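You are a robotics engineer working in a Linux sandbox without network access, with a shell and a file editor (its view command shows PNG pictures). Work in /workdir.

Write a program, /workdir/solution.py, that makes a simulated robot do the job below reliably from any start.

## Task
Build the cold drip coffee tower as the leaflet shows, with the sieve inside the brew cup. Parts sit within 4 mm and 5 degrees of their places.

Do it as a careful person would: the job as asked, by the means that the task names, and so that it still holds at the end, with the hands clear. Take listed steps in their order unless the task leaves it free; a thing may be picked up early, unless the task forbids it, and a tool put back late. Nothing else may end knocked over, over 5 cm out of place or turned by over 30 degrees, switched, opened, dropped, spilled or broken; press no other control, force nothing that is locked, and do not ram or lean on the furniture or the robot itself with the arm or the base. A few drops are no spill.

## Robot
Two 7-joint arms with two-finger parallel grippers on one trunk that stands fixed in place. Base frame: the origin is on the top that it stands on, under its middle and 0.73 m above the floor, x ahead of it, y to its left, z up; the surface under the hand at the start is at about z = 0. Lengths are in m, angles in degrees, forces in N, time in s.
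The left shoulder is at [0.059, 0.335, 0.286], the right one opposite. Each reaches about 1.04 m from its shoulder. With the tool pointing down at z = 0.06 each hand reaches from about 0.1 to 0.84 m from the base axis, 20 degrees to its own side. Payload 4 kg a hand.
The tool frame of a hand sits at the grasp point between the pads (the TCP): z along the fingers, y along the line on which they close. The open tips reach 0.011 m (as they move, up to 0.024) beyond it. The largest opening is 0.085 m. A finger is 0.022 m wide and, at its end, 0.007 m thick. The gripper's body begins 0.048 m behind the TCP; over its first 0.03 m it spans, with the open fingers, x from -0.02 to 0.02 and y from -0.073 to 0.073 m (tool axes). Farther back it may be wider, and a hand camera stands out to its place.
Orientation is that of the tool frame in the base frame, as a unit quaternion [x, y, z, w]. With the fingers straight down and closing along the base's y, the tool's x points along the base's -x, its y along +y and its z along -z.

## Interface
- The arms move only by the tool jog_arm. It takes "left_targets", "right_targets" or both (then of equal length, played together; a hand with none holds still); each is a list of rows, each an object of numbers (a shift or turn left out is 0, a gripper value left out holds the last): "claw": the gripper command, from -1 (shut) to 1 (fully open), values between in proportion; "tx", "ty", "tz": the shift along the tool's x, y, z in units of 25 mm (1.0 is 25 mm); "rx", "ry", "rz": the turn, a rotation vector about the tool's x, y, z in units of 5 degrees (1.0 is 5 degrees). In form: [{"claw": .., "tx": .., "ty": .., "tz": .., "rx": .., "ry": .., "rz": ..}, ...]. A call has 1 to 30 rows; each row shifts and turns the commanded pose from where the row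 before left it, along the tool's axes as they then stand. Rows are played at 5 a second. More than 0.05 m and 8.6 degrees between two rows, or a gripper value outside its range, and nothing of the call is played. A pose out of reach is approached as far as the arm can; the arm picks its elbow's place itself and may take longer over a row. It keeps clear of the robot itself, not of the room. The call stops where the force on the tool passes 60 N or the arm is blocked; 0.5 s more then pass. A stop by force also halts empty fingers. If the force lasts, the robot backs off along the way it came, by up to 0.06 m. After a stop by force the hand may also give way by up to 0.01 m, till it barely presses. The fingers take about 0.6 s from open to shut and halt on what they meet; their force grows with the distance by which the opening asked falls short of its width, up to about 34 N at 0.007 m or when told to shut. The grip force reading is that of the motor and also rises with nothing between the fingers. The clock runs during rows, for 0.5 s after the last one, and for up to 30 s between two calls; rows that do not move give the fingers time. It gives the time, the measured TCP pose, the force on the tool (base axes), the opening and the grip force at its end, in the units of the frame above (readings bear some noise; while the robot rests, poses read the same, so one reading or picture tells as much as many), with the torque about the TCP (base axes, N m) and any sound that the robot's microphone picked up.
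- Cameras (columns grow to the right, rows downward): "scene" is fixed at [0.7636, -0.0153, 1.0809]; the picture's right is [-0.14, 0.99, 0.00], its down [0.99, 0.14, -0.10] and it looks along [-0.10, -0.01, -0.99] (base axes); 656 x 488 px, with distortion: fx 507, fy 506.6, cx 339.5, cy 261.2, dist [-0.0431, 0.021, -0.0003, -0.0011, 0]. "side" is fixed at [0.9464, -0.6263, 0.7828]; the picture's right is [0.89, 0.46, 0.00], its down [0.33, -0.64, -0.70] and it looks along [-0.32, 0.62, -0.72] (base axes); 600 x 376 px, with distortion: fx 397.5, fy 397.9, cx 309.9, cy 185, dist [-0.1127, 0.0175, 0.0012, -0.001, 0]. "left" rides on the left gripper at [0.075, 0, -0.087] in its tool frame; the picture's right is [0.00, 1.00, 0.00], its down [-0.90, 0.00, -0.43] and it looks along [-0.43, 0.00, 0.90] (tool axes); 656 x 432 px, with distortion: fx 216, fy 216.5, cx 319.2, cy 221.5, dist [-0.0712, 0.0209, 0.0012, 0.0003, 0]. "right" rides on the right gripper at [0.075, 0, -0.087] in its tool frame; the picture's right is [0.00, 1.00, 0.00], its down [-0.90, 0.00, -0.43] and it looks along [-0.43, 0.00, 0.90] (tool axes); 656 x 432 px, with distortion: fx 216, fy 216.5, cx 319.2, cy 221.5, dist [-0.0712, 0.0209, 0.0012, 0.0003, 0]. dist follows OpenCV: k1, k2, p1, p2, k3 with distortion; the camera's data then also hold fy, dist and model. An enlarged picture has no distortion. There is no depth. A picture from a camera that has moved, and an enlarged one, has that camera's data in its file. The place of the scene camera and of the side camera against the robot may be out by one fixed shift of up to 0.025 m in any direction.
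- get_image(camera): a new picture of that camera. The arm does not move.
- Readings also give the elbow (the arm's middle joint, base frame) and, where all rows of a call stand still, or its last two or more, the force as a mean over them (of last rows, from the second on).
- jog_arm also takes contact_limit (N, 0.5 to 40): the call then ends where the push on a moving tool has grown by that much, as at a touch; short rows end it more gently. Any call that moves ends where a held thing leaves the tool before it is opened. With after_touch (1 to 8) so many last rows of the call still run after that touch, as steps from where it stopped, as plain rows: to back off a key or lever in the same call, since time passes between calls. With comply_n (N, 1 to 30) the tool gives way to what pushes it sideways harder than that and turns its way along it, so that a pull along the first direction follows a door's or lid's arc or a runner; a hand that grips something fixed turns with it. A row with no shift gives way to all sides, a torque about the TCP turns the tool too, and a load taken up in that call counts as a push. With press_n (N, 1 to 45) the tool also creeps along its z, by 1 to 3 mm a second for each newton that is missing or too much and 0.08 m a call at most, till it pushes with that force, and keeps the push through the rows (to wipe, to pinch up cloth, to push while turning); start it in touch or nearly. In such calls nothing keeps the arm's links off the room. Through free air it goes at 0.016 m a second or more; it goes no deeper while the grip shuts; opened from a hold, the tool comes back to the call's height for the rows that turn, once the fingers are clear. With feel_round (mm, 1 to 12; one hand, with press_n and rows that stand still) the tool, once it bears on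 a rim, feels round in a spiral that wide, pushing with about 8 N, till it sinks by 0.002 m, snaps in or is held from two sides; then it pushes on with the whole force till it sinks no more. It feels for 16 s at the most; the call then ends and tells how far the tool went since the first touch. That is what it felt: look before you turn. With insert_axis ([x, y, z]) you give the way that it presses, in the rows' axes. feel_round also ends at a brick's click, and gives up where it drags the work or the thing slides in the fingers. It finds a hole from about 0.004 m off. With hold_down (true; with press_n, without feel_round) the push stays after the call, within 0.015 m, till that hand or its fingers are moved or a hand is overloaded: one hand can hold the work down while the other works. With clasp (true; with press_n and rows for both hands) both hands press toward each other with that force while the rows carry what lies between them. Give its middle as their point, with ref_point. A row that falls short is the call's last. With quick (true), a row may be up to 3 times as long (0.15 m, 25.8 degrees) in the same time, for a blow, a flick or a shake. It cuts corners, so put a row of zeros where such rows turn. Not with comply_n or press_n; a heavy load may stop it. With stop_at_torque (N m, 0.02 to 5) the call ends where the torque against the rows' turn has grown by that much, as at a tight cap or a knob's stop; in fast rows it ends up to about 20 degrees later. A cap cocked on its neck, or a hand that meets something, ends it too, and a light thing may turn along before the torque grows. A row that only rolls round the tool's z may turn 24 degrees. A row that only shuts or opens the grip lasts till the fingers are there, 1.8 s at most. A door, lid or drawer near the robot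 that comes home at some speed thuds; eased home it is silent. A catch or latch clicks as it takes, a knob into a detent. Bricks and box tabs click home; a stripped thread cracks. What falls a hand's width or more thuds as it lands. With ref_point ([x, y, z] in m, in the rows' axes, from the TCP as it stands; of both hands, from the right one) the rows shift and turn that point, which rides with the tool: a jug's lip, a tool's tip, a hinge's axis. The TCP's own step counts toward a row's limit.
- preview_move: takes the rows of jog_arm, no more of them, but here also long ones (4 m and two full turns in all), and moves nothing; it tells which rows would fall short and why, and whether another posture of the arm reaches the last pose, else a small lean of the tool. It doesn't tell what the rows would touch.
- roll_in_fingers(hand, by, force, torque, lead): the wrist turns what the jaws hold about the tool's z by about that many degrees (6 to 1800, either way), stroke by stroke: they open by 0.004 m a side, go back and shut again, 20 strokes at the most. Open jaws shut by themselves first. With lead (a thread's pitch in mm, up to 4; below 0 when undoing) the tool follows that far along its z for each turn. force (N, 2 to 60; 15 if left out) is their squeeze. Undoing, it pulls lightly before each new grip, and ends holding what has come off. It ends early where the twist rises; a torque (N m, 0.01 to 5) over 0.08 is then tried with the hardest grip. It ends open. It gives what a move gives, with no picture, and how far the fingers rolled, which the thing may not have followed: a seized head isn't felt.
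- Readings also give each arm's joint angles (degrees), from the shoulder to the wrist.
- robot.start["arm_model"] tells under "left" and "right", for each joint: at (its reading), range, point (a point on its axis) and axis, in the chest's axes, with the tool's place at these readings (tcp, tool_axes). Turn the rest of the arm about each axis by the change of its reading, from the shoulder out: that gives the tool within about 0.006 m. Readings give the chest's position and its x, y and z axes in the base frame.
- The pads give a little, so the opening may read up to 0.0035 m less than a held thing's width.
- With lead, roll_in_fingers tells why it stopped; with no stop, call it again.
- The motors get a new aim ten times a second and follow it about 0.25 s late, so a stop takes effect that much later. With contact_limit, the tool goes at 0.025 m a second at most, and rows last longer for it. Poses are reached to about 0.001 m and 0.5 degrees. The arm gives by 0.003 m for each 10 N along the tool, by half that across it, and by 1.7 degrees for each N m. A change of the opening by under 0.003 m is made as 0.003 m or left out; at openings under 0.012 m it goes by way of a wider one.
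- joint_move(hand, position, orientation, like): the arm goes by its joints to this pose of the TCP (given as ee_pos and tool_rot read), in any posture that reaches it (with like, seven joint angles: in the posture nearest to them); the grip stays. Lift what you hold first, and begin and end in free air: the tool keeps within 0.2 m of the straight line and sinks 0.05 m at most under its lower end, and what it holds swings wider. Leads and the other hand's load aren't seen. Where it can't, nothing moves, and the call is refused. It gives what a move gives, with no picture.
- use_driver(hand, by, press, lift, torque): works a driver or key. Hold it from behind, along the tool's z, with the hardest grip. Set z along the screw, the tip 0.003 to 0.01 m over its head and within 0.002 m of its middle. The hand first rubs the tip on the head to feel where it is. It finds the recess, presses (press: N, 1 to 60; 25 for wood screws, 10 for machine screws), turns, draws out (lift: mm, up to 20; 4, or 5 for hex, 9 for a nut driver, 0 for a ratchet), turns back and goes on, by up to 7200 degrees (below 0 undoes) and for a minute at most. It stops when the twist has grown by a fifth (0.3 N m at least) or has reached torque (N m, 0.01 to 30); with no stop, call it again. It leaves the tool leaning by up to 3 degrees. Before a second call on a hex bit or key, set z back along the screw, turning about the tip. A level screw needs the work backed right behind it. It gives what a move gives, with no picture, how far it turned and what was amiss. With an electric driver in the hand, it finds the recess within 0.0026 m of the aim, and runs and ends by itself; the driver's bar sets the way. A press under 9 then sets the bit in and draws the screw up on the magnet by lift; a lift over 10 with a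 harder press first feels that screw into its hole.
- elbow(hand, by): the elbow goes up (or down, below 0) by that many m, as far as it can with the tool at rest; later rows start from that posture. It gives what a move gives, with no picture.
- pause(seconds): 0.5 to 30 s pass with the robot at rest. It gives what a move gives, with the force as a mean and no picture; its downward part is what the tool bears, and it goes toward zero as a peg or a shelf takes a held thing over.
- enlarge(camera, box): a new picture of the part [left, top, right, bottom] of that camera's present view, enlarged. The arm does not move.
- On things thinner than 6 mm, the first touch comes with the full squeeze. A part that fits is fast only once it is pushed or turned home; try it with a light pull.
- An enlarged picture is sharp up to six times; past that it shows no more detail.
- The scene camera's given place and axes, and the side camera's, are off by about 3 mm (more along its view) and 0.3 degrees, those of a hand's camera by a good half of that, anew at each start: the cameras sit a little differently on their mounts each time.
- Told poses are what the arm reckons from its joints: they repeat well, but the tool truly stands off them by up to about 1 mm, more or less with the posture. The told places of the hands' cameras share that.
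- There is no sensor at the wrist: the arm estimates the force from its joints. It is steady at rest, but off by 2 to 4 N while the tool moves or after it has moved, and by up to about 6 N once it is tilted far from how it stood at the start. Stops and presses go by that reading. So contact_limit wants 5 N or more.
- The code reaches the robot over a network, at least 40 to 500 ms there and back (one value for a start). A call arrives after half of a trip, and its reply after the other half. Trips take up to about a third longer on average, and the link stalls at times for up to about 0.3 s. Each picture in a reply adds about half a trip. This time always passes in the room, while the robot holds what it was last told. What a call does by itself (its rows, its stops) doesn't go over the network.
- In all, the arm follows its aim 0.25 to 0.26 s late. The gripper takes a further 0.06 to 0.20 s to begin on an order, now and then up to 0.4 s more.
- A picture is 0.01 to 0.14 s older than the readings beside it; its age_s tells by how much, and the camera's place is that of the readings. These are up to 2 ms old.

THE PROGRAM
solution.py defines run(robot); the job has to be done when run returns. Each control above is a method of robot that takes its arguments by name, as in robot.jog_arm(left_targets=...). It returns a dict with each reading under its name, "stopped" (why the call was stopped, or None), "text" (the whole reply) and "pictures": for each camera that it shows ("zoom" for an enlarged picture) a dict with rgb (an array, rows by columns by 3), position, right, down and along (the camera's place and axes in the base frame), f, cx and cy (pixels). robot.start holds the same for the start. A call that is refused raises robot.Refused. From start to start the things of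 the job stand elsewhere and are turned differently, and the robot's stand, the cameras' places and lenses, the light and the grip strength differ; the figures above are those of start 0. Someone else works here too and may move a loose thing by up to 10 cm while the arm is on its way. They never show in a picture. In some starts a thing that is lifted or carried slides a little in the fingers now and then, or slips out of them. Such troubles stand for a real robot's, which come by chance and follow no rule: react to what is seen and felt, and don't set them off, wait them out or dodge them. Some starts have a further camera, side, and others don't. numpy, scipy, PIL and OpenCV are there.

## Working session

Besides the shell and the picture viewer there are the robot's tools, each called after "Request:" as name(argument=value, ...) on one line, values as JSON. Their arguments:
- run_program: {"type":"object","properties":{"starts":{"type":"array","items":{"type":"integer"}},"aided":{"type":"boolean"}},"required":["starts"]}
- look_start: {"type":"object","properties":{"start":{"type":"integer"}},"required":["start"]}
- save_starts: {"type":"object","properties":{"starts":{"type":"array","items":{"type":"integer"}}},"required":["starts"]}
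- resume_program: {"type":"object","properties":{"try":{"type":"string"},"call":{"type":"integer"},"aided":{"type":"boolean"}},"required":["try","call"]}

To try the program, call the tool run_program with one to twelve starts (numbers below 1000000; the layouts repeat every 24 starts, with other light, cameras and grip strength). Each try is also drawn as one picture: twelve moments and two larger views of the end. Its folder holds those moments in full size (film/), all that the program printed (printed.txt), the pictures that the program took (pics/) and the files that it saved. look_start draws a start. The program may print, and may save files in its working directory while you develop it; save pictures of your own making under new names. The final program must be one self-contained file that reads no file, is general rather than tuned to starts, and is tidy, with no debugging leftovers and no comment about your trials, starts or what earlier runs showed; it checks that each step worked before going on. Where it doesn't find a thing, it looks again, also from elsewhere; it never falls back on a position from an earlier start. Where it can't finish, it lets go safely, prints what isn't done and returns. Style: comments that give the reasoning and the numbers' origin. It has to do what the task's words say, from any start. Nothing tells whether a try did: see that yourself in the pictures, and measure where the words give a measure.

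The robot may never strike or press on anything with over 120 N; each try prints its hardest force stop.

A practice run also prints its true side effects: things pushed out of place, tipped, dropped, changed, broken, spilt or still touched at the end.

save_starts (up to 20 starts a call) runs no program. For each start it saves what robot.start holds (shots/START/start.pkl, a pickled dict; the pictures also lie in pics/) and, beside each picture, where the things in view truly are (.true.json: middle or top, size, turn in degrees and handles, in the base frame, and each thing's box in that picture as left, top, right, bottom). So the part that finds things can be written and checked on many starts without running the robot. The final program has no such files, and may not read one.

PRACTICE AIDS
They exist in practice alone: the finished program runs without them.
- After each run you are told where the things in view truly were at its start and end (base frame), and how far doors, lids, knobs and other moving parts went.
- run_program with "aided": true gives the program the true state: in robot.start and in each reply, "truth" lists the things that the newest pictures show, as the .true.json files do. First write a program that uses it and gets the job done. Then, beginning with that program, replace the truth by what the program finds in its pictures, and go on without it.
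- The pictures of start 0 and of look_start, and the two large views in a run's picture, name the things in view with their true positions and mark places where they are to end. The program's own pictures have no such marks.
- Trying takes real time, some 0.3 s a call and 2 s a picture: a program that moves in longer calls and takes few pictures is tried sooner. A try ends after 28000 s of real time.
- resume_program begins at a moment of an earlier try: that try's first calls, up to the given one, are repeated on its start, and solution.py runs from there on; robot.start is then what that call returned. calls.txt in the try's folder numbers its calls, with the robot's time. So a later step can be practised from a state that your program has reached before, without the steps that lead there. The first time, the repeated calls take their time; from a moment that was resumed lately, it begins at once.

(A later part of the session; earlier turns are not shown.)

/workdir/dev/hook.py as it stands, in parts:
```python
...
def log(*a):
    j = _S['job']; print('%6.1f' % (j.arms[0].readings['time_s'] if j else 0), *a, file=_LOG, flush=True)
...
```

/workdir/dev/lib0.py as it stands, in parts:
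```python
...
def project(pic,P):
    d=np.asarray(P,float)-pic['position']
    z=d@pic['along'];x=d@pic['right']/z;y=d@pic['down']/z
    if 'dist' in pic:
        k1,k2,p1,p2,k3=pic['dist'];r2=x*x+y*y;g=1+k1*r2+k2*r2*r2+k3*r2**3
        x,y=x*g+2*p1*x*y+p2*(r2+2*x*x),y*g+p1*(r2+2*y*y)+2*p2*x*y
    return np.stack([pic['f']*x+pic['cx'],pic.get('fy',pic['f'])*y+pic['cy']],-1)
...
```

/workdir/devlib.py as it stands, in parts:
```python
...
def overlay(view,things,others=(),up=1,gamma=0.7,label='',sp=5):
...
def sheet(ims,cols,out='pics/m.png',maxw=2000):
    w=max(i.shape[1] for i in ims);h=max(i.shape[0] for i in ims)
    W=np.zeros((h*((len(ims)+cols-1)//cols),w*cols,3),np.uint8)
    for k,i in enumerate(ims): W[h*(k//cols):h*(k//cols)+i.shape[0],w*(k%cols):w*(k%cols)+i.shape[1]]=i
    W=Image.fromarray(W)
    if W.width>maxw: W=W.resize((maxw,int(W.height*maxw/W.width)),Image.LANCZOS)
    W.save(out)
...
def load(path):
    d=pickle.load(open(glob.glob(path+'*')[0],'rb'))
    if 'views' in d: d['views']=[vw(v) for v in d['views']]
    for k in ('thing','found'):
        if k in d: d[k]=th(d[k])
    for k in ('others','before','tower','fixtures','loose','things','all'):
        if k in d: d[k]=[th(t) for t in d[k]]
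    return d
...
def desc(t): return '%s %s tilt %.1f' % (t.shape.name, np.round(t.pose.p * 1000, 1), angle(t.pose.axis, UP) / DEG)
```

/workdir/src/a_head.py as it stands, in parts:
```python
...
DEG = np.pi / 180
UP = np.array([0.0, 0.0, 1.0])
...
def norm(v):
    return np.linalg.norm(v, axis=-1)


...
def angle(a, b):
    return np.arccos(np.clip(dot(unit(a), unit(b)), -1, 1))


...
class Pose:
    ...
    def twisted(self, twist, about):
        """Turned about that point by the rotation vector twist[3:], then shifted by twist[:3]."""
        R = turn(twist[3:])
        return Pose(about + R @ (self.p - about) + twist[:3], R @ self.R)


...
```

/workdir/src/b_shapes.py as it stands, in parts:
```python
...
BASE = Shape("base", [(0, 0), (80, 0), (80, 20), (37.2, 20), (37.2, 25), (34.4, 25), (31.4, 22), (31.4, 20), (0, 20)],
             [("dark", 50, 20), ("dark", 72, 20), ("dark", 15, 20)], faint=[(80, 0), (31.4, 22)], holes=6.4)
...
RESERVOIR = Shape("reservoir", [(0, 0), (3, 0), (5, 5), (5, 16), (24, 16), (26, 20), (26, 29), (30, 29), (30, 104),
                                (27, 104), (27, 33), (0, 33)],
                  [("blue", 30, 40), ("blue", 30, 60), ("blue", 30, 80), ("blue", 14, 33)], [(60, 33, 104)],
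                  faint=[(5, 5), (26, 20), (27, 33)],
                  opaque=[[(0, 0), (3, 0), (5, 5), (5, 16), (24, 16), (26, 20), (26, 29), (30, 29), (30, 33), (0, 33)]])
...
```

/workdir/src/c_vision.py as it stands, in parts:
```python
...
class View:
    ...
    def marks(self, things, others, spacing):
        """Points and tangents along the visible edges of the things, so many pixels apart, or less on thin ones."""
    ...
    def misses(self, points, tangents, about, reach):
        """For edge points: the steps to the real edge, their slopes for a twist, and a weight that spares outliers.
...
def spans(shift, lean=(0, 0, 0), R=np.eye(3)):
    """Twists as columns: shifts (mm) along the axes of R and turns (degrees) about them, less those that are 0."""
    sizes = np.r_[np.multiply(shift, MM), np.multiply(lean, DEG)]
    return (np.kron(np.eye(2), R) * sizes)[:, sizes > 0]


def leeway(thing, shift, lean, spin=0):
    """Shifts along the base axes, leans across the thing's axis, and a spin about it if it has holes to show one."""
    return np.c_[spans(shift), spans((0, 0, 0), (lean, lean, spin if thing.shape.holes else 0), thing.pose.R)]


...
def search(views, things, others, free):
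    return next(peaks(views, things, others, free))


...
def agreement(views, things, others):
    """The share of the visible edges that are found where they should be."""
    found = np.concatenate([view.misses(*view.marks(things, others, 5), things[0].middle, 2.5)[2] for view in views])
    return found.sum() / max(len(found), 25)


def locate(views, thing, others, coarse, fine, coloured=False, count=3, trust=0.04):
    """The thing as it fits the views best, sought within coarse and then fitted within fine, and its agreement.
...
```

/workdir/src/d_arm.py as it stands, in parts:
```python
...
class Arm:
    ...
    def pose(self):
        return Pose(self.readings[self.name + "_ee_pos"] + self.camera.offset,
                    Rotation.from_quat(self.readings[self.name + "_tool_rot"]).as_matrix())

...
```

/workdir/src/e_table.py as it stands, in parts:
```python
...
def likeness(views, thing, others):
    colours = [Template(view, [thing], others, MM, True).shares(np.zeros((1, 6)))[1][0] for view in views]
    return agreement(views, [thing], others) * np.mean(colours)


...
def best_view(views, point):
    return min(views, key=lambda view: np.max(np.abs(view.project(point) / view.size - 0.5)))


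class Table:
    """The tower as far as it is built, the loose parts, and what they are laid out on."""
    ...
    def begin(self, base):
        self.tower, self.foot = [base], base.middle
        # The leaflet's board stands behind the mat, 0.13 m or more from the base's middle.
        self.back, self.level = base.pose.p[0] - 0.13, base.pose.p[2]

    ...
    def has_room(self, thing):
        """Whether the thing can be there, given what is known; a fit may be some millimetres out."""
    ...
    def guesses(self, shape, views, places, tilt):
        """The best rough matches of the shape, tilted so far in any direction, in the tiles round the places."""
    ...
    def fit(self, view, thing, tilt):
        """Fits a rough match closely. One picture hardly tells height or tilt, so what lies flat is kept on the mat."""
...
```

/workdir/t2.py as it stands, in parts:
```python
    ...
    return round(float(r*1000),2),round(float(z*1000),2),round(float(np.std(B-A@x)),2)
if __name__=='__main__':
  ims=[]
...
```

```bash
cd /workdir && awk '$1<175' runs/023_start59/log.txt | cut -c1-200 | grep -v "^ *[0-9.]* *\(long\|short\|ring\)" | head -70
```

```text
  38.2 calibrate left base [549.9  75.1   9.1] tilt 0.0 [-0.79 -1.01 -0.79] [-0.24 -0.09  0.01] [0.8  0.87 0.84 0.87] [-0.1  -0.31  0.18] [ 0.    0.14 -0.11] [-0.1   0.01 -0.13] [0.19 0.17 0.02]
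  51.1     move right [0.55 0.08 0.3 ] err 2.5 mm 0.28 deg j [ 32  54 -36  27  29 103 132] pred [ -32  103 -131] strain 1.07
  65.4 calibrate right base [550.3  74.5   8.1] tilt 0.0 [0.48 0.91 1.36] [-0.07  0.06  0.  ] [0.82 0.93 0.84 0.85] [-0.35  0.06 -0.06] [ 0.14 -0.01 -0.28] [-0.16 -0.19  0.36] [ 0.36  0.13 -0.02]
  72.9 gather d001 8.6s missing ['reservoir']
  72.9     carafe [ 485.7 -114.6    8.6] tilt 0.0 0.73 credit [1.]
  72.9     cup [ 617.5 -112.1    8.6] tilt 0.0 0.78 credit [1.]
  72.9     dish [622.7 229.9   9. ] tilt 0.0 0.68 credit [1.]
  72.9     lid [708.4 260.    8.6] tilt 0.0 0.85 credit [1.]
  72.9     sieve [ 711.6 -125.     8.6] tilt 0.0 0.77 credit [1.]
  72.9     rod [702.9 126.6   8.6] tilt 0.0 0.66 credit [1.]
  72.9 stand stand [479.7 238.5   9. ] tilt 0.0
  72.9 gather d002 4.5s missing []
  72.9     reservoir [652.4 144.4  34.9] tilt 83.1 0.53 credit [1.]
  72.9 SNAP s0034_ready.pkl
  72.9 CHOOSE ('left', 'reservoir [652.4 144.4  34.9] tilt 83.1', 'tilt 45', array([ -6.84,   0.  , 106.84]), 'slack', 0.008, 'cost 5.31') 1.1s
  88.9   grip left 76.0 -> 76.4 0.1
  95.3   locate d003 reservoir [651.5 143.4  31. ] tilt 85.4 moved [-0.6   0.02 -5.98] 2.6deg agr [0.44 0.46] shifts [0. 0. 0.] [0. 0. 0.] 0.5s
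  95.3   locate d004 reservoir [651.4 146.7  38.5] tilt 90.1 moved [-1.06  1.89  3.2 ] 5.0deg agr [0.64 0.64] shifts [0. 0. 0.] [0. 0. 0.] 0.3s
  95.3   confirm - [('dish', 0.55), ('lid', 0.84), ('short post', 0.14), ('rod', 0.7)]  []
  95.3 CHOOSE ('left', 'reservoir [651.4 146.7  38.5] tilt 90.1', 'tilt 75', array([-10.88,   0.  ,  97.54]), 'slack', 0.008, 'cost 6.69') 1.0s
  98.9   grip left 76.0 -> 76.4 0.1
 103.2   locate d005 reservoir [651.6 146.3  38.1] tilt 89.4 moved [ 0.3  -0.38  0.22] 0.6deg agr [0.54 0.5 ] shifts [0. 0. 0.] [0. 0. 0.] 0.5s
 103.2   locate d006 reservoir [651.7 146.3  38.3] tilt 89.6 moved [ 0.05 -0.03  0.01] 0.2deg agr [0.54 0.5 ] shifts [0. 0. 0.] [0. 0. 0.] 0.3s
 103.2   confirm - [('dish', 0.52), ('lid', 0.71), ('short post', 0.3), ('rod', 0.57)]  []
 109.0   locate d007 reservoir [651.8 146.1  38.7] tilt 89.6 moved [ 0.09 -0.22  0.4 ] 0.0deg agr [0.51] shifts [0. 0. 0.] 0.1s
 112.3   feel left left 0.6 F [2.4 4.3 0.6] j [  0  44  -2 100 -39  36  54] 
 115.9   grip left 0.0 -> 59.2 25.5
 118.5       TRUTH blue water reservoir [578. 182.  72.] tilt 90
 123.2       TRUTH blue water reservoir [479. 237. 136.] tilt 180
 128.4   grip right 85.0 -> 85.2 0.0
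 128.4   locate d008 reservoir [480.  237.3  56.4] tilt 0.6 moved [-0.04 -0.93  0.81] 0.3deg agr [0.39 0.6 ] shifts [0. 0. 0.] [0. 0. 0.] 0.5s
 131.7       TRUTH blue water reservoir [479. 239. 112.] tilt 179
 131.7   locate d009 reservoir [478.6 238.8  32.1] tilt 0.4 moved [-0.2  -0.12  0.04] 0.2deg agr [0.37 0.56] shifts [0. 0. 0.] [0. 0. 0.] 0.5s
 138.5   feel left left 0.8 F [0.8 4.4 0.9] j [-25  62   5 100 -62  87 -15] 
 138.5       TRUTH blue water reservoir [479. 238.  90.] tilt 180
 138.5   locate d010 reservoir [480.3 238.6   9.5] tilt 0.5 moved [ 0.08  0.35 -0.01] 0.4deg agr [0.55 0.61] shifts [0. 0. 0.] [0. 0. 0.] 0.3s
 138.5   insert True miss 0.9
 140.3   grip left 67.2 -> 67.6 0.1
 140.3       TRUTH blue water reservoir [480. 239.  78.] tilt 180
 145.0   locate d011 reservoir [479.9 238.8   9.8] tilt 0.1 moved [ 0.07  0.37 -0.19] 0.1deg agr [0.39 0.39] shifts [0. 0. 0.] [0. 0. 0.] 0.4s
 145.0 SNAP s0075_survey.pkl
 155.2   confirm - [('ring', 0.82), ('ring', 0.76), ('carafe', 0.76), ('cup', 0.77), ('dish', 0.75), ('lid', 0.86), ('sieve', 0.8), ('long post', 0.83), ('long post', 0.83), ('long post', 0.81), ('sho
 155.2 CHOOSE ('left', 'carafe [ 485.6 -114.8    8.6] tilt 0.0', 'tilt 0', array([ 0.  ,  0.  , 85.77]), 'slack', 0.008, 'cost 0.05') 0.3s
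 159.2   grip left 62.0 -> 62.4 0.1
 165.5   locate d012 carafe [ 484.1 -116.3    9. ] tilt 0.5 moved [-1.53 -1.86  0.43] 0.5deg agr [0.91 0.87] shifts [0. 0. 0.] [0. 0. 0.] 0.3s
 165.5   confirm - [('ring', 0.43), ('cup', 0.82)]  []
 169.6   locate d013 carafe [ 484.1 -116.2    9.4] tilt 0.5 moved [0.02 0.08 0.31] 0.0deg agr [0.91] shifts [0. 0. 0.] 0.0s
 172.9   feel left left 0.6 F [0.3 0.5 1.8] j [ 40  54 -16  63  14  66 -10] 
```

```bash
cd /workdir && cat > t23.py <<'E'
from devlib import *
ims=[]
for n in ('d002','d004','d005','d008','d011','d089'):
    d=load('runs/023_start59/'+n)
    if n=='d002':
        t=[x for x in d['loose'] if x.shape is RESERVOIR][0]; v=best_view(d['views'],t.middle)
        im=overlay(v,[t],(),2); c=(v.project(t.middle)*2).astype(int); ims.append(cv2.resize(im[c[1]-150:c[1]+150,c[0]-150:c[0]+150],(432,432))); continue
    for v in d['views'][:2 if n!='d005' else 1]:
        im=overlay(v,[d['found']],d['others'],1,label=n); ims.append(cv2.resize(im,None,fx=432/im.shape[0],fy=432/im.shape[0],interpolation=cv2.INTER_AREA))
sheet(ims,4)
E
python t23.py
```

```text
(no output)
```

View /workdir/pics/m.png

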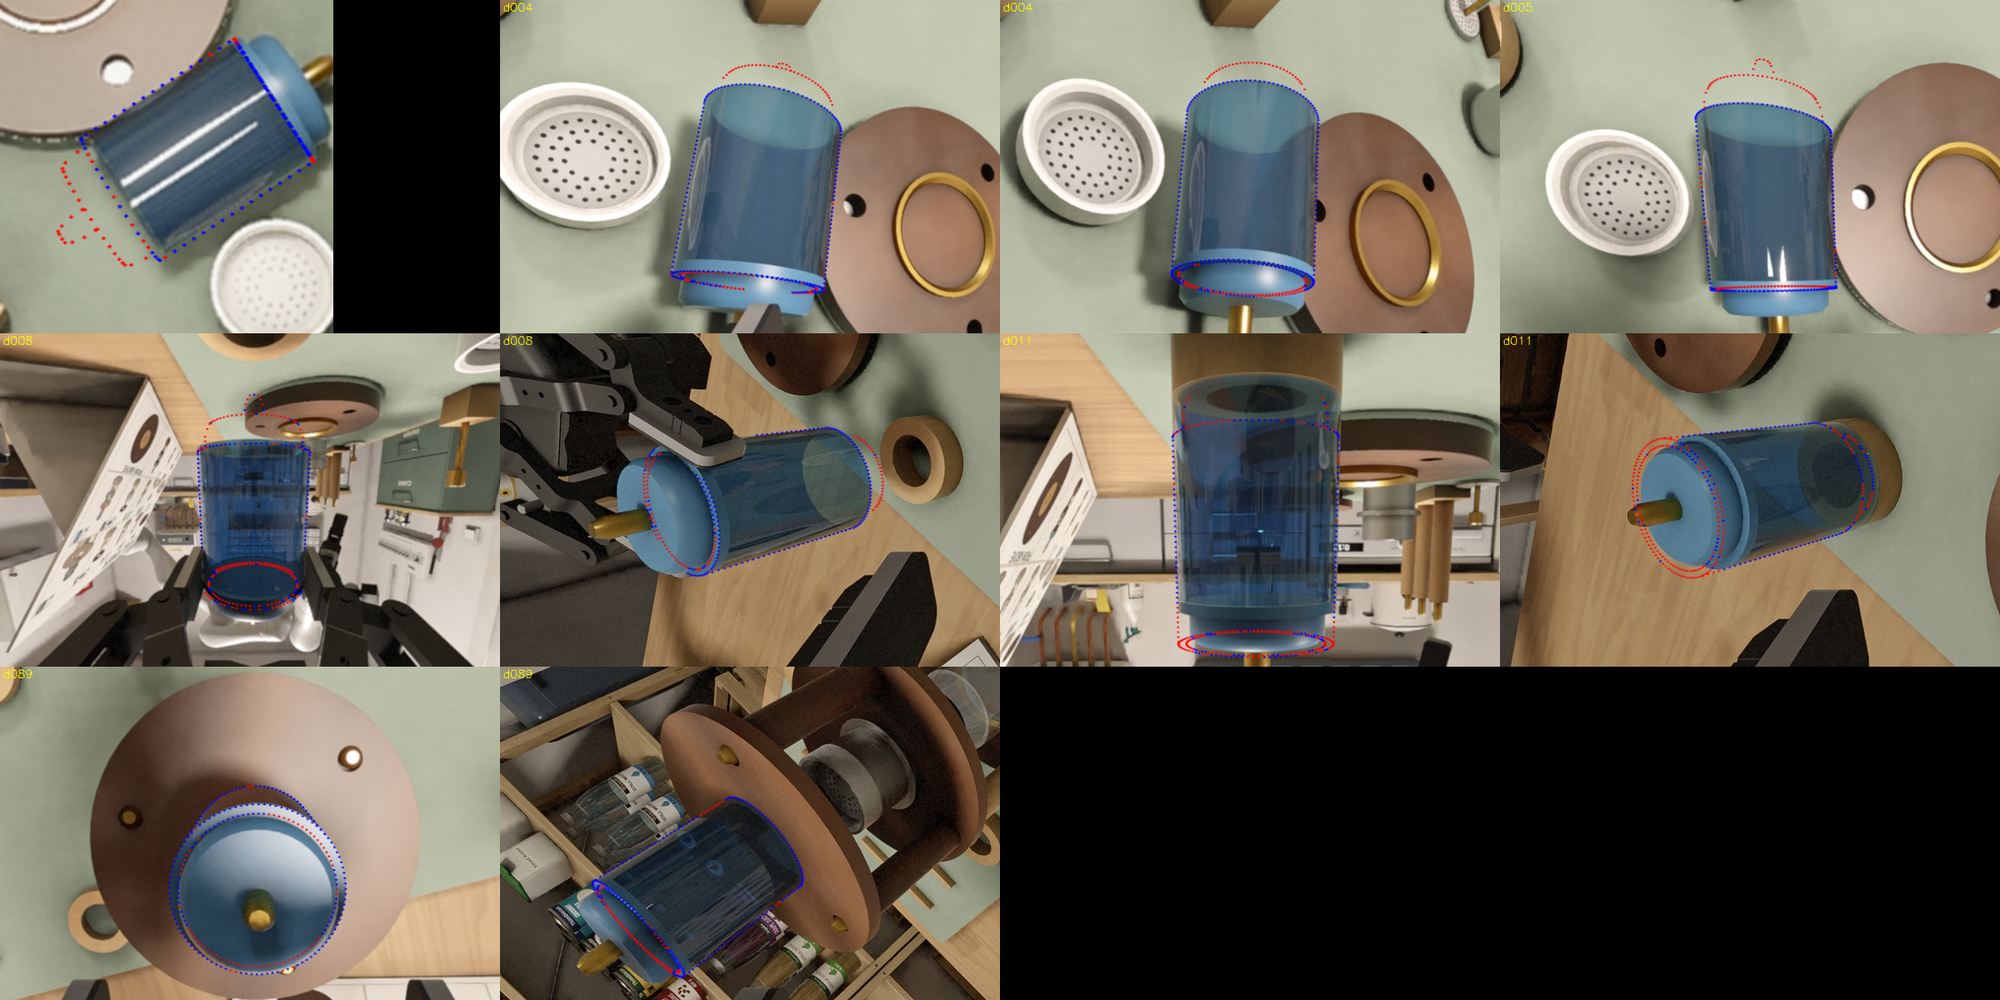

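```bash
cd /workdir && cat > t24.py <<'E'
from devlib import *
d=load('runs/023_start59/d002')
T=Table(); T.begin(d['tower'][0]); T.loose=d['before']; T.fixtures=d['fixtures']; T.level=d['level']
for tilt in (0,90,180,78,102):
    tried=[]
    for sc,t,v in T.guesses(RESERVOIR,d['views'],d['places'],tilt*DEG)[:40]:
        if any(map(t.matches,tried)): continue
        tried.append(t)
        if len(tried)>7: break
        f=T.fit(v,t,tilt)
        if tilt in(90,78,102): print(tilt,'%.2f'%sc,t.middle,t.pose.axis,T.has_room(t),'->',f.middle,f.pose.axis,'%.2f'%likeness([v],f,T.tower+T.loose),T.has_room(f))
E
python t24.py; ls runs; python - <<'E'
import glob,re,collections,numpy as np
S=collections.defaultdict(list)
for f in glob.glob('/workdir/runs/0[12]*/log.txt'):
    L=open(f).read().split('\n')
    for i,l in enumerate(L):
        if 'PLACED' in l and 'locate' in L[i-1]:
            m=re.search(r'locate \w+ ([a-z ]+) \[.*agr \[([^\]]*)\]',L[i-1])
            S[m.group(1)].append((np.array(m.group(2).split(),float),f.split('/')[-2]))
for k,v in S.items():
    v.sort(key=lambda a:a[0].mean()); print(k,len(v),[(a.tolist(),n[:3]+n[9:]) for a,n in v[:4]],'median',np.median([a for a,n in v],0))
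E
```

```text
90 0.39 [0.5845 0.1841 0.0386] [ 0.8855 -0.4647  0.    ] True -> [0.5835 0.1846 0.0386] [ 0.8936 -0.4489  0.    ] 0.35 True
90 0.25 [0.5905 0.1661 0.0386] [0.2782 0.9605 0.    ] True -> [0.5917 0.1662 0.0386] [0.2668 0.9637 0.    ] 0.37 True
90 0.25 [0.5965 0.1751 0.0386] [-0.8452  0.5345  0.    ] True -> [0.5957 0.1753 0.0386] [-0.8691  0.4946  0.    ] 0.37 True
90 0.24 [0.5875 0.1721 0.0386] [0.6927 0.7212 0.    ] True -> [0.5877 0.1716 0.0386] [0.687  0.7267 0.    ] 0.38 True
90 0.24 [0.6055 0.1871 0.0386] [-0.5   -0.866  0.   ] True -> [0.6056 0.1869 0.0386] [-0.4709 -0.8822  0.    ] 0.33 True
90 0.23 [0.5845 0.1841 0.0386] [-0.5   -0.866  0.   ] True -> [0.5848 0.1841 0.0386] [-0.4792 -0.8777  0.    ] 0.43 True
90 0.22 [0.5935 0.1961 0.0386] [-0.2    -0.9798  0.    ] True -> [0.5912 0.1916 0.0386] [-0.3771 -0.9262  0.    ] 0.39 True
78 0.29 [0.5785 0.1841 0.0427] [ 0.9278 -0.3097  0.2079] True -> [0.5799 0.1806 0.0423] [ 0.8959 -0.4383 -0.0723] 0.48 True
78 0.28 [0.5965 0.1751 0.0427] [-0.8267  0.5228  0.2079] True -> [0.5921 0.1745 0.0414] [-0.8757  0.4648  0.131 ] 0.44 True
78 0.26 [0.6055 0.1661 0.0427] [-0.8999  0.3834  0.2079] True -> [0.6063 0.1676 0.0412] [-0.8872  0.4454  0.1208] 0.53 True
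78 0.23 [0.6115 0.1901 0.0427] [-0.4891 -0.8471  0.2079] True -> [0.6095 0.1915 0.0435] [-0.439  -0.8832  0.1647] 0.33 True
78 0.23 [0.5965 0.1961 0.0427] [-0.3469 -0.9146  0.2079] True -> [0.5963 0.197  0.0449] [-0.3787 -0.9086  0.1762] 0.33 True
78 0.21 [0.5995 0.1781 0.0427] [-0.975   0.0787  0.2079] True -> [0.6032 0.1768 0.0599] [-0.8957  0.2634  0.3583] 0.37 True
78 0.21 [0.6175 0.2141 0.0427] [-0.4891 -0.8471  0.2079] True -> [0.6184 0.2139 0.0422] [-0.4695 -0.8649  0.1774] 0.29 True
102 0.32 [0.5935 0.1631 0.0488] [ 0.4193  0.8837 -0.2079] True -> [0.5838 0.1699 0.0488] [ 0.3718  0.9045 -0.2088] 0.40 True
102 0.31 [0.5815 0.1841 0.0488] [ 0.8661 -0.4546 -0.2079] True -> [0.5809 0.1815 0.0428] [ 0.9135 -0.3983 -0.0831] 0.41 True
102 0.28 [0.5815 0.1691 0.0488] [ 0.2721  0.9395 -0.2079] True -> [0.5836 0.17   0.0487] [ 0.3702  0.9056 -0.2071] 0.40 True
102 0.24 [0.6055 0.1811 0.0488] [-0.4891 -0.8471 -0.2079] True -> [0.6056 0.1816 0.0502] [-0.4888 -0.8386 -0.2404] 0.39 True
102 0.22 [0.5995 0.1721 0.0488] [-0.8267  0.5228 -0.2079] True -> [0.5987 0.1735 0.0482] [-0.8632  0.478  -0.1624] 0.38 True
102 0.20 [0.5935 0.1811 0.0488] [-0.975   0.0787 -0.2079] True -> [0.5929 0.1809 0.0483] [-0.9773  0.076  -0.1977] 0.32 True
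102 0.20 [0.5725 0.1781 0.0488] [ 0.5557  0.805  -0.2079] True -> [0.5836 0.1701 0.0488] [ 0.3736  0.9037 -0.2091] 0.40 True
001_start0
004_start2
005_start2
006_start2
007_start2
008_start20
009_start2
010_start2
012_start2
012_start28
013_start2
014_start2
015_start1
015_start3
015_start4
015_start7
016_start0
016_start10
016_start11
016_start12
016_start13
016_start14
016_start15
016_start16
016_start5
016_start6
016_start8
016_start9
017_start0
017_start10
017_start11
017_start14
017_start9
018_start15
018_start16
018_start17
018_start18
018_start19
019_start20
019_start21
019_start22
019_start23
019_start25
019_start26
023_start26
023_start36
023_start37
023_start59
023_start80
023_start81
carafe 33 [([0.8, 0.6], '01611'), ([0.87, 0.66], '01920'), ([0.82, 0.72], '0154'), ([0.88, 0.68], '02337')] median [0.88 0.75]
long post 99 [([0.4, 0.75], '02337'), ([0.54, 0.84], '01922'), ([0.7, 0.71], '0166'), ([0.88, 0.54], '01920')] median [0.85 0.78]
ring 64 [([0.7, 0.8], '01613'), ([0.8, 0.75], '02336'), ([0.83, 0.75], '01611'), ([0.74, 0.86], '01611')] median [0.86 0.87]
cup 33 [([0.83, 0.61], '01923'), ([0.79, 0.69], '0179'), ([0.78, 0.74], '0170'), ([0.88, 0.66], '0154')] median [0.84 0.81]
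sieve 31 [([0.0, 0.43], '02359'), ([0.0, 0.43], '01611'), ([0.0, 0.52], '0165'), ([0.0, 0.73], '0153')] median [0.79 0.46]
dish 31 [([0.79, 0.69], '0153'), ([0.86, 0.64], '01818'), ([0.78, 0.72], '01710'), ([0.79, 0.72], '01611')] median [0.83 0.77]
short post 93 [([0.61, 0.67], '02337'), ([0.77, 0.55], '01611'), ([0.75, 0.61], '01611'), ([0.77, 0.63], '01611')] median [0.83 0.72]
reservoir 30 [([0.63, 0.64], '02359'), ([0.78, 0.5], '02336'), ([0.71, 0.62], '0170'), ([0.8, 0.61], '02337')] median [0.795 0.695]
lid 30 [([0.29, 0.43], '02359'), ([0.89, 0.77], '01711'), ([0.93, 0.78], '01710'), ([0.94, 0.78], '0154')] median [0.94  0.845]
rod 29 [([0.34, 0.37], '02359'), ([0.61, 0.63], '01920'), ([0.69, 0.57], '02381'), ([0.75, 0.54], '01711')] median [0.76 0.62]
```

```bash
cd /workdir && cat > t25.py <<'E'
# flip test on inspect dumps, per-part agreement in two-hand views
from devlib import *
import collections,multiprocessing as mp
def one(f):
    d=load(f[:-4]); V=d['views']; t=d['found']; O=d['others']
    if len(V)<2: return None
    if V[0].camera.name==V[1].camera.name:
        if t.shape.holes: return None
        fl=t.twisted(np.r_[0,0,0,t.pose.R[:,0]*np.pi],t.middle)
        g,a=locate(V,fl,O,spans((2,2,32),R=fl.pose.R),leeway(fl,(2,2,2),4))
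        return ('flip',f,t.shape.name,angle(t.pose.axis,UP)/DEG,agreement(V,[t],O),a,likeness(V,t,O),likeness(V,g,O))
    base=[o for o in O if o.shape is BASE][0]
    tower=[o for o in O if norm((o.middle-base.middle)[:2])<0.065]
    out=[]
    for o in tower:
        rest=[x for x in O+[t] if x is not o]
        w=np.concatenate([v.misses(*v.marks([o],rest,5),o.middle,2.5)[2] for v in V])
        out.append((o.shape.name,round(o.pose.p[2]*1000),len(w),w.mean() if len(w) else 0))
    return ('tower',f,out)
if __name__=='__main__':
    F=sorted(glob.glob('runs/023_*/d*_loc_*.pkl')+glob.glob('runs/01[5-9]_*/d*_loc_*.pkl'))
    print(len(F),os.cpu_count())
    with mp.Pool(4) as p: R=[r for r in p.map(one,F,20) if r]
    pickle.dump(R,open('pics/t25.pkl','wb'))
E
time python t25.py; cat > t26.py <<'E'
import pickle,collections,numpy as np
R=pickle.load(open('pics/t25.pkl','rb'))
S=collections.defaultdict(list)
for r in R:
    if r[0]=='flip': S[r[2],r[3]>10].append(r)
for k,v in S.items():
    v.sort(key=lambda r:r[4]-r[5]); print(k,len(v),'median diff %.2f'%np.median([r[4]-r[5] for r in v]))
    for r in v[:6 if k[1] else 2]: print('     ',r[1][5:24],'tilt %.0f agr %.2f flipped %.2f like %.2f %.2f'%r[3:])
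S=collections.defaultdict(list)
for r in R:
    if r[0]=='tower':
        bad='023_start59' in r[1] and int(r[1].split('/d')[1][:3])>=95
        for n,z,c,a in r[2]:
            if c>=40: S[n,z>150,bad].append((round(float(a),2),c,r[1][5:8]+r[1][14:22]))
for k in sorted(S):
    v=sorted(S[k]); print(k,len(v),'median',v[len(v)//2][0],v[:3] if not k[2] else v[-3:])
E
python t26.py
```

```text
2809 2
('carafe', np.False_) 31 median diff 0.51
      017_start14/d002_lo tilt 1 agr 0.68 flipped 0.32 like 0.65 0.32
      017_start10/d002_lo tilt 0 agr 0.78 flipped 0.38 like 0.78 0.38
('long post', np.False_) 93 median diff 0.09
      018_start15/d020_lo tilt 1 agr 0.70 flipped 0.66 like 0.70 0.66
      023_start80/d020_lo tilt 0 agr 0.77 flipped 0.72 like 0.77 0.72
('cup', np.False_) 33 median diff 0.17
      019_start20/d032_lo tilt 1 agr 0.70 flipped 0.65 like 0.58 0.65
      023_start59/d042_lo tilt 0 agr 0.79 flipped 0.72 like 0.65 0.72
('sieve', np.False_) 31 median diff 0.20
      015_start7/d032_loc tilt 0 agr 0.79 flipped 0.88 like 0.79 0.88
      017_start0/d054_loc tilt 0 agr 0.80 flipped 0.86 like 0.80 0.86
('reservoir', np.False_) 33 median diff 0.25
      023_start59/d084_lo tilt 0 agr 0.63 flipped 0.62 like 0.55 0.43
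      016_start6/d002_loc tilt 1 agr 0.66 flipped 0.46 like 0.58 0.33
('dish', np.False_) 34 median diff 0.05
      019_start20/d044_lo tilt 0 agr 0.66 flipped 0.80 like 0.65 0.80
      017_start14/d046_lo tilt 1 agr 0.56 flipped 0.66 like 0.54 0.66
('short post', np.False_) 91 median diff 0.08
      018_start17/d053_lo tilt 0 agr 0.84 flipped 0.80 like 0.73 0.59
      018_start18/d056_lo tilt 0 agr 0.86 flipped 0.82 like 0.75 0.63
('lid', np.False_) 32 median diff 0.39
      017_start0/d096_loc tilt 1 agr 0.78 flipped 0.44 like 0.78 0.44
      016_start8/d080_loc tilt 0 agr 0.86 flipped 0.51 like 0.86 0.51
('rod', np.False_) 29 median diff 0.29
      017_start10/d096_lo tilt 1 agr 0.81 flipped 0.64 like 0.76 0.64
      019_start23/d089_lo tilt 1 agr 0.72 flipped 0.54 like 0.65 0.54
('reservoir', np.True_) 16 median diff 0.17
      023_start59/d005_lo tilt 89 agr 0.52 flipped 0.58 like 0.44 0.49
      023_start59/d006_lo tilt 90 agr 0.52 flipped 0.58 like 0.44 0.49
      023_start59/d003_lo tilt 85 agr 0.45 flipped 0.44 like 0.41 0.37
      023_start59/d004_lo tilt 90 agr 0.64 flipped 0.57 like 0.57 0.48
      017_start0/d003_loc tilt 82 agr 0.53 flipped 0.44 like 0.48 0.40
      017_start11/d008_lo tilt 90 agr 0.61 flipped 0.50 like 0.56 0.46
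('short post', np.True_) 8 median diff -0.02
      018_start16/d079_lo tilt 90 agr 0.61 flipped 0.69 like 0.60 0.67
      018_start16/d080_lo tilt 90 agr 0.61 flipped 0.68 like 0.60 0.67
      018_start16/d081_lo tilt 89 agr 0.72 flipped 0.77 like 0.67 0.73
      018_start16/d082_lo tilt 90 agr 0.72 flipped 0.77 like 0.67 0.73
      017_start10/d070_lo tilt 90 agr 0.73 flipped 0.73 like 0.72 0.73
      017_start10/d071_lo tilt 90 agr 0.75 flipped 0.73 like 0.74 0.73
('base', False, False) 1584 median 0.69 [(0.28, 69, '01711/d092_'), (0.28, 198, '0154/d006_l'), (0.3, 69, '01711/d093_')]
('carafe', False, False) 1191 median 0.79 [(0.32, 123, '01710/d074_'), (0.35, 151, '01710/d075_'), (0.42, 129, '0153/d047_l')]
('cup', False, False) 1046 median 0.78 [(0.28, 131, '02359/d094_'), (0.3, 130, '02359/d093_'), (0.3, 140, '01710/d056_')]
('cup', False, True) 5 median 0.92 [(0.92, 127, '02359/d101_'), (0.92, 131, '02359/d096_'), (0.93, 127, '02359/d102_')]
('dish', True, False) 650 median 0.79 [(0.21, 47, '02359/d093_'), (0.28, 48, '02359/d094_'), (0.49, 317, '01925/d056_')]
('dish', True, True) 2 median 0.9 [(0.9, 47, '02359/d095_'), (0.9, 47, '02359/d096_')]
('lid', True, False) 127 median 0.83 [(0.39, 218, '01921/d090_'), (0.44, 272, '01818/d101_'), (0.47, 207, '01612/d090_')]
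('lid', True, True) 4 median 0.33 [(0.32, 300, '02359/d100_'), (0.33, 270, '02359/d099_'), (0.37, 255, '02359/d101_')]
('long post', False, False) 2321 median 0.68 [(0.24, 70, '0179/d024_l'), (0.25, 69, '01711/d038_'), (0.26, 50, '01710/d074_')]
('reservoir', True, False) 242 median 0.78 [(0.37, 330, '02359/d093_'), (0.37, 362, '02359/d092_'), (0.44, 265, '02359/d094_')]
('reservoir', True, True) 6 median 0.34 [(0.34, 167, '02359/d100_'), (0.37, 137, '02359/d096_'), (0.38, 135, '02359/d099_')]
('ring', False, False) 1005 median 0.82 [(0.33, 92, '01819/d078_'), (0.37, 93, '01819/d079_'), (0.44, 227, '01819/d061_')]
('ring', True, False) 358 median 0.82 [(0.29, 237, '02359/d093_'), (0.31, 229, '02359/d094_'), (0.6, 216, '01710/d099_')]
('ring', True, True) 6 median 0.31 [(0.31, 196, '02359/d099_'), (0.33, 215, '02359/d101_'), (0.35, 188, '02359/d100_')]
('short post', True, False) 1081 median 0.7 [(0.22, 58, '02359/d094_'), (0.29, 56, '02359/d093_'), (0.32, 75, '0165/d072_l')]
('short post', True, True) 6 median 0.23 [(0.23, 44, '02359/d095_'), (0.24, 66, '02359/d096_'), (0.37, 58, '02359/d095_')]
('sieve', False, False) 25 median 0.74 [(0.46, 52, '01925/d046_'), (0.5, 65, '01818/d046_'), (0.52, 50, '01710/d049_')]
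real	2m46.390s
user	5m23.720s
sys	0m4.250s
```

```bash
cd /workdir && cat > t27.py <<'E'
from devlib import *
ims=[]
for f in ('023_start59/d004','023_start59/d005','018_start16/d080','017_start10/d070'):
    d=load('runs/'+f); V=d['views']; t=d['found']; O=d['others']
    fl=t.twisted(np.r_[0,0,0,t.pose.R[:,0]*np.pi],t.middle)
    g,a=locate(V,fl,O,spans((2,2,32),R=fl.pose.R),leeway(fl,(2,2,2),4))
    print(f,desc(t),desc(g),a,[len(v.marks([x],O,5)[0]) for x in (t,g) for v in V])
    for x in (t,g):
      for v in V:
        im=overlay(v,[x],O,1,label=f[-4:]); ims.append(cv2.resize(im,None,fx=380/im.shape[0],fy=380/im.shape[0],interpolation=cv2.INTER_AREA))
sheet(ims,4)
E
python t27.py
```

```text
023_start59/d004 reservoir [651.4 146.7  38.5] tilt 90.1 reservoir [532.4 203.4  36.2] tilt 89.3 0.5654472328512853 [338, 347, 455, 504]
023_start59/d005 reservoir [651.6 146.3  38.1] tilt 89.4 reservoir [532.3 204.4  38.3] tilt 90.0 0.5774023717924543 [363, 370, 362, 358]
018_start16/d080 short post [602.2 203.   19.2] tilt 89.6 short post [685.1 221.1  19.8] tilt 90.2 0.6849930367863984 [146, 169, 144, 168]
017_start10/d070 short post [660.2 274.8  19. ] tilt 89.6 short post [636.2 193.2  19.5] tilt 90.3 0.7341085561388224 [138, 136, 132, 136]
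```

View /workdir/pics/m.png

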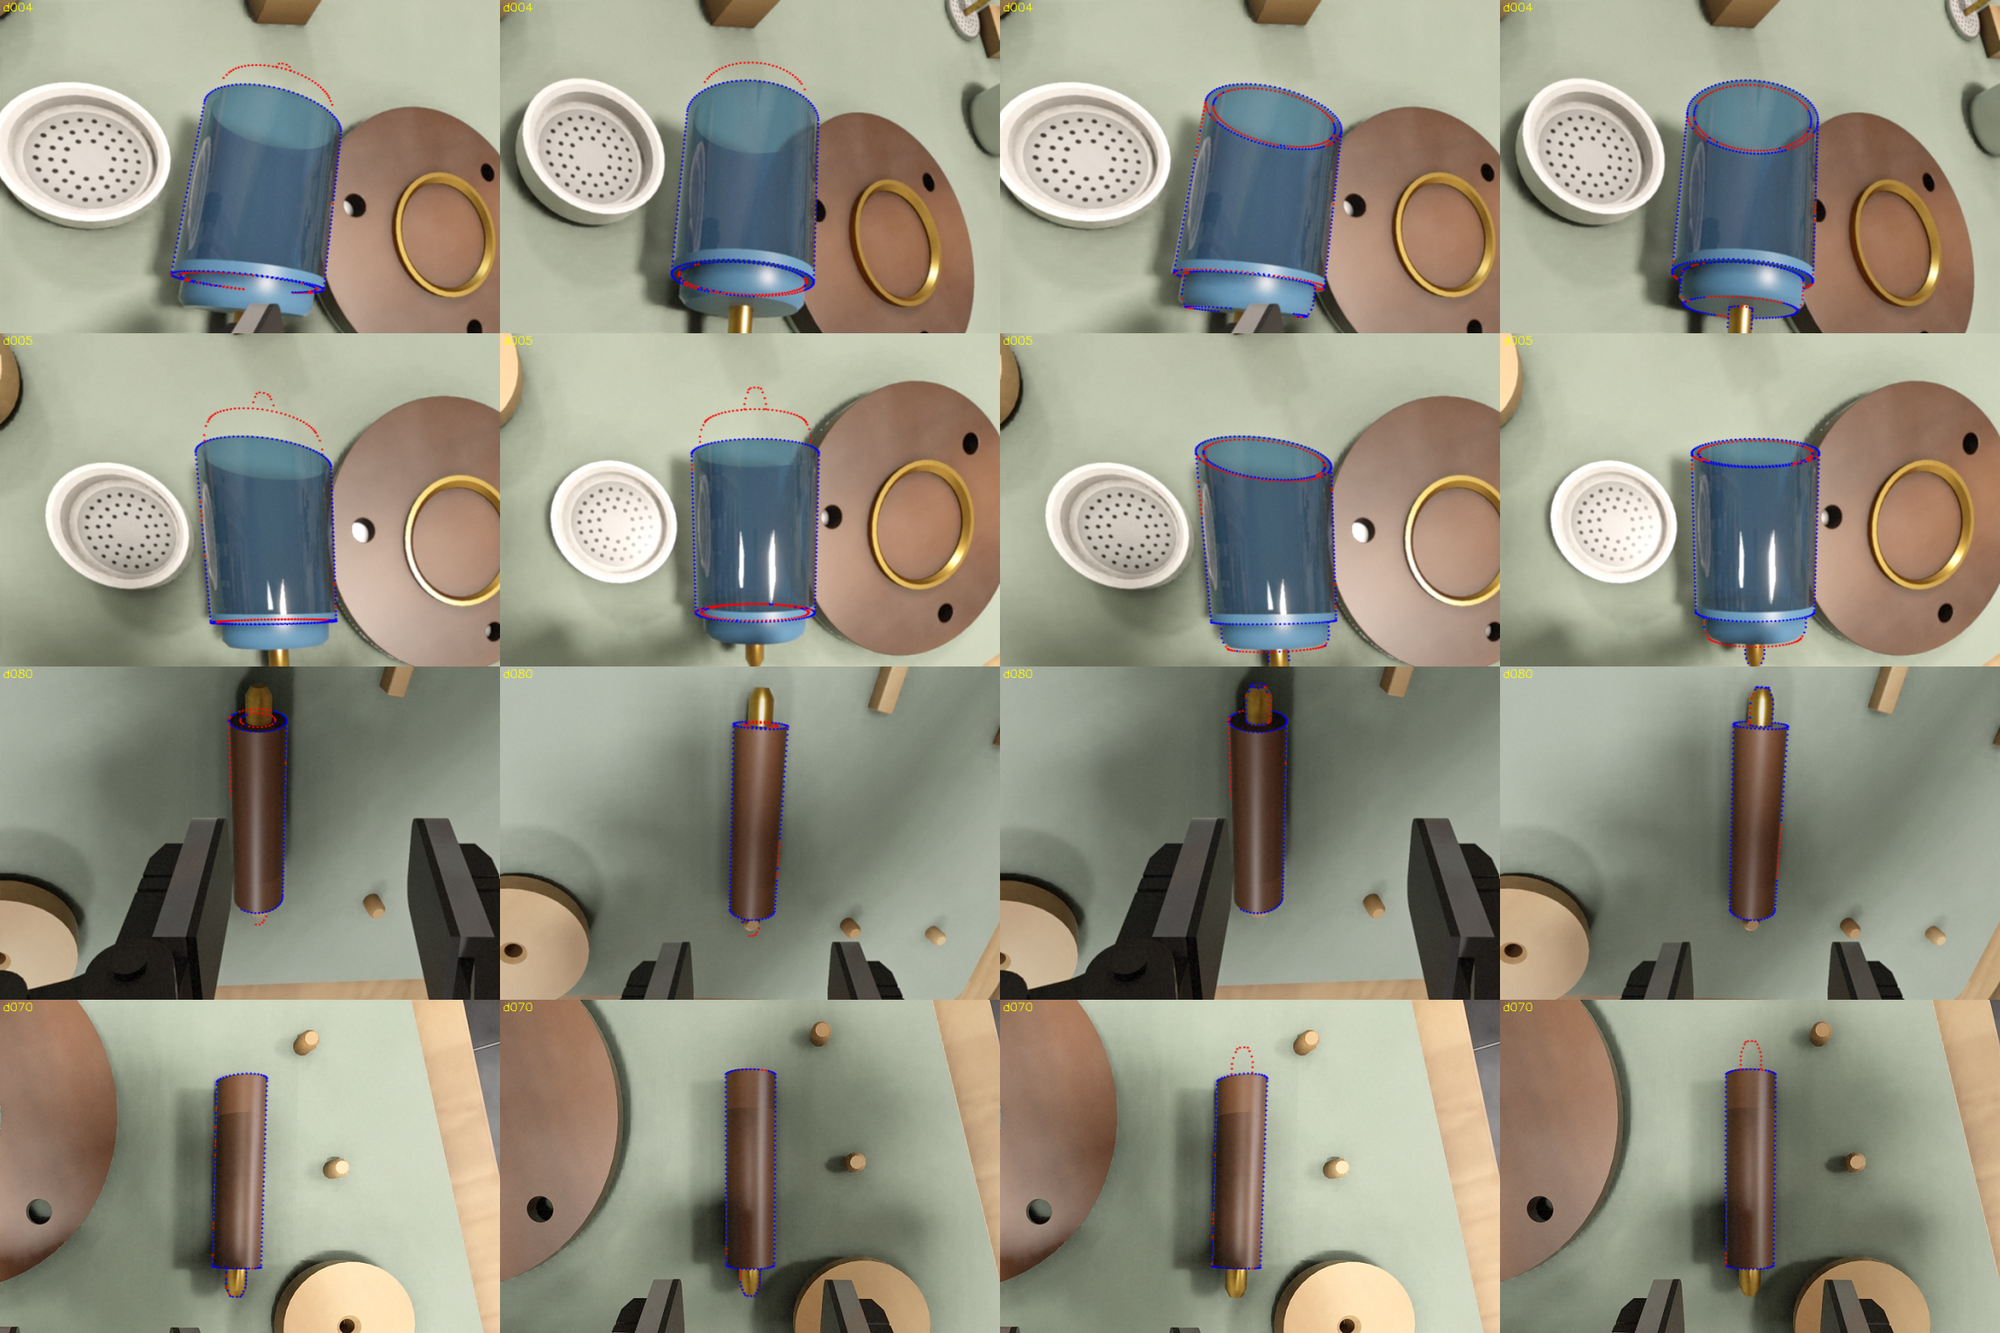

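```bash
cd /workdir && grep -n "TROUBLE" runs/018_start16/log.txt; n=$(grep -n "d079" runs/018_start16/log.txt | cut -d: -f1); sed -n "$((n-8)),$((n+48))p" runs/018_start16/log.txt | cut -c1-170
```

```text
117: 394.2 TROUBLE the cup slipped out of the fingers
217: 723.5 TROUBLE the short post slipped out of the fingers
238: 727.0 TROUBLE the short post cannot be taken as it seems to lie
259: 727.0 TROUBLE the short post cannot be taken as it seems to lie
280: 727.0 TROUBLE the short post cannot be taken as it seems to lie
297: 882.6 TROUBLE the short post slipped out of the fingers
319: 888.7 TROUBLE the short post cannot be taken as it seems to lie
385:1138.7 TROUBLE the lid was not between the fingers
 727.0 TROUBLE the short post cannot be taken as it seems to lie
 727.0 SNAP s0457_survey.pkl
 727.0   confirm - [('ring', 0.78), ('reservoir', 0.65), ('lid', 0.83), ('rod', 0.75)]  []
 727.0 gather d077 1.2s missing ['short post']
 727.0 gather d078 24.7s missing []
 727.0     short post [605.2 203.9  14.8] tilt 73.6 0.72 credit [1.]
 727.0 CHOOSE ('left', 'short post [605.2 203.9  14.8] tilt 73.6', 'tilt 75', array([-15.92,   0.  ,  57.39]), 'slack', 0.008, 'cost 7.06') 2.7s
 853.7   grip left 38.0 -> 38.1 0.0
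 860.7   locate d079 short post [602.3 203.1  18.9] tilt 89.5 moved [-1.34  1.74 -9.49] 16.1deg agr [0.58 0.63] shifts [0. 0. 0.] [0. 0. 0.] 0.7s
 860.7   locate d080 short post [602.2 203.   19.2] tilt 89.6 moved [-0.11 -0.1   0.21] 0.1deg agr [0.57 0.64] shifts [0. 0. 0.] [0. 0. 0.] 0.4s
 860.7 CHOOSE ('left', 'short post [602.2 203.   19.2] tilt 89.6', 'tilt 90', array([-16.24,   0.  ,  76.  ]), 'slack', 0.008, 'cost 7.64') 3.5s
 866.3   grip left 38.0 -> 38.1 0.0
 870.1   locate d081 short post [602.  203.2  18.8] tilt 89.5 moved [-0.24  0.34 -0.24] 0.1deg agr [0.74 0.69] shifts [0. 0. 0.] [0. 0. 0.] 0.6s
 870.1   locate d082 short post [601.9 203.3  18.9] tilt 89.5 moved [-0.02  0.    0.04] 0.0deg agr [0.74 0.69] shifts [0. 0. 0.] [0. 0. 0.] 0.4s
 873.4   locate d083 short post [601.9 203.1  19. ] tilt 89.5 moved [-0.01 -0.15  0.08] 0.0deg agr [0.86] shifts [0. 0. 0.] 0.1s
 876.6   feel left left 1.5 F [ 1.3 -1.  -0.5] j [ -3  63 -33  62  35  64 137] 
 880.5   grip left 0.0 -> 22.1 24.9
 882.6 TROUBLE the short post slipped out of the fingers
 882.6 SNAP s0479_survey.pkl
 882.6       TRUTH short post [640. 249.  19.] tilt 90
 883.7       TRUTH short post [637. 260.  19.] tilt 90
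 888.7   confirm - [('ring', 0.77), ('reservoir', 0.65), ('lid', 0.83), ('rod', 0.74)]  []
 888.7 changes d084
 888.7 gather d085 1.1s missing ['short post']
 888.7 gather d086 11.4s missing []
 888.7     short post [603.2 252.3  10. ] tilt 88.5 0.78 credit [1.]
 888.7 CHOOSE None 2.9s
 888.7 CHOOSE ('left', 'short post [631.2 244.1   7.6] tilt 0.0', 'tilt 0', array([ 0.  ,  0.  , 76.24]), 'slack', 0.008, 'cost 0.30') 0.1s
 888.7 CHOOSE None 3.0s
 888.7 CHOOSE None 3.1s
 888.7 CHOOSE ('left', 'short post [646.2 129.1  18.6] tilt 90.0', 'tilt 90', array([-16.24,   0.  ,  76.  ]), 'slack', 0.008, 'cost 7.64') 2.8s
 888.7 CHOOSE None 3.0s
 888.7 CHOOSE ('left', 'short post [646.2 239.1  18.6] tilt 90.0', 'tilt 90', array([-16.24,   0.  ,  68.5 ]), 'slack', 0.008, 'cost 7.76') 3.4s
 888.7 CHOOSE None 3.0s
 888.7 CHOOSE ('left', 'short post [651.2 214.6  18.6] tilt 90.0', 'tilt 45', array([16.53,  0.  , 96.03]), 'slack', 0.008, 'cost 7.71') 2.3s
 888.7 CHOOSE None 3.2s
 888.7 CHOOSE ('left', 'short post [651.2 313.6  18.6] tilt 90.0', 'tilt 60', array([-21.  ,   0.  ,  71.62]), 'slack', 0.008, 'cost 8.77') 2.9s
 888.7 CHOOSE None 2.6s
 888.7 CHOOSE None 3.4s
 888.7 TROUBLE the short post cannot be taken as it seems to lie
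 888.7 SNAP s0486_survey.pkl
 888.7   confirm - [('ring', 0.77), ('reservoir', 0.66), ('lid', 0.83), ('rod', 0.75)]  []
 888.7 changes d087
 888.7 gather d088 1.1s missing ['short post']
 888.7 gather d089 10.5s missing []
 888.7     short post [687.5 272.6  13.8] tilt 85.2 0.73 credit [1.]
 888.7 CHOOSE ('left', 'short post [687.5 272.6  13.8] tilt 85.2', 'tilt 75', array([-15.92,   0.  ,  72.39]), 'slack', 0.008, 'cost 6.81') 3.0s
 937.8   grip left 38.0 -> 38.1 0.1
 942.8   locate d090 short post [685.3 271.6  18.7] tilt 89.9 moved [-2.47 -0.45  0.88] 4.7deg agr [0.85 0.77] shifts [0. 0. 0.] [0. 0. 0.] 0.6s
 942.8   locate d091 short post [685.3 271.6  18.8] tilt 89.9 moved [-0.  0.  0.] 0.0deg agr [0.85 0.77] shifts [0. 0. 0.] [0. 0. 0.] 0.5s
 947.1   locate d092 short post [685.4 271.2  18.9] tilt 89.9 moved [ 0.08 -0.47  0.13] 0.0deg agr [0.84] shifts [0. 0. 0.] 0.1s
 950.3   feel left left 1.2 F [ 1.9 -2.3 -0.7] j [ 12  45   2  98  13  25 -37] 
 952.4   grip left 0.0 -> 22.1 25.0
 965.9   grip right 85.0 -> 85.1 0.0
 965.9   locate d093 short post [489.3 -24.8 195.7] tilt 0.2 moved [-0.19  0.65  0.76] 0.3deg agr [0.8  0.79] shifts [-0.2  -0.    0.93] [-0.02  0.04  0.36] 0.5s
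 971.9   locate d094 short post [489.9 -24.9 171.4] tilt 0.3 moved [ 0.34 -0.11 -0.41] 0.3deg agr [0.77 0.73] shifts [-0.21  0.09  0.58] [-0.12  0.3   0.08] 0.5s
 979.2   feel left left 0.3 F [-0.4 -1.8 -0.2] j [-37  90 -91 124 -55 -19 -37] 
```

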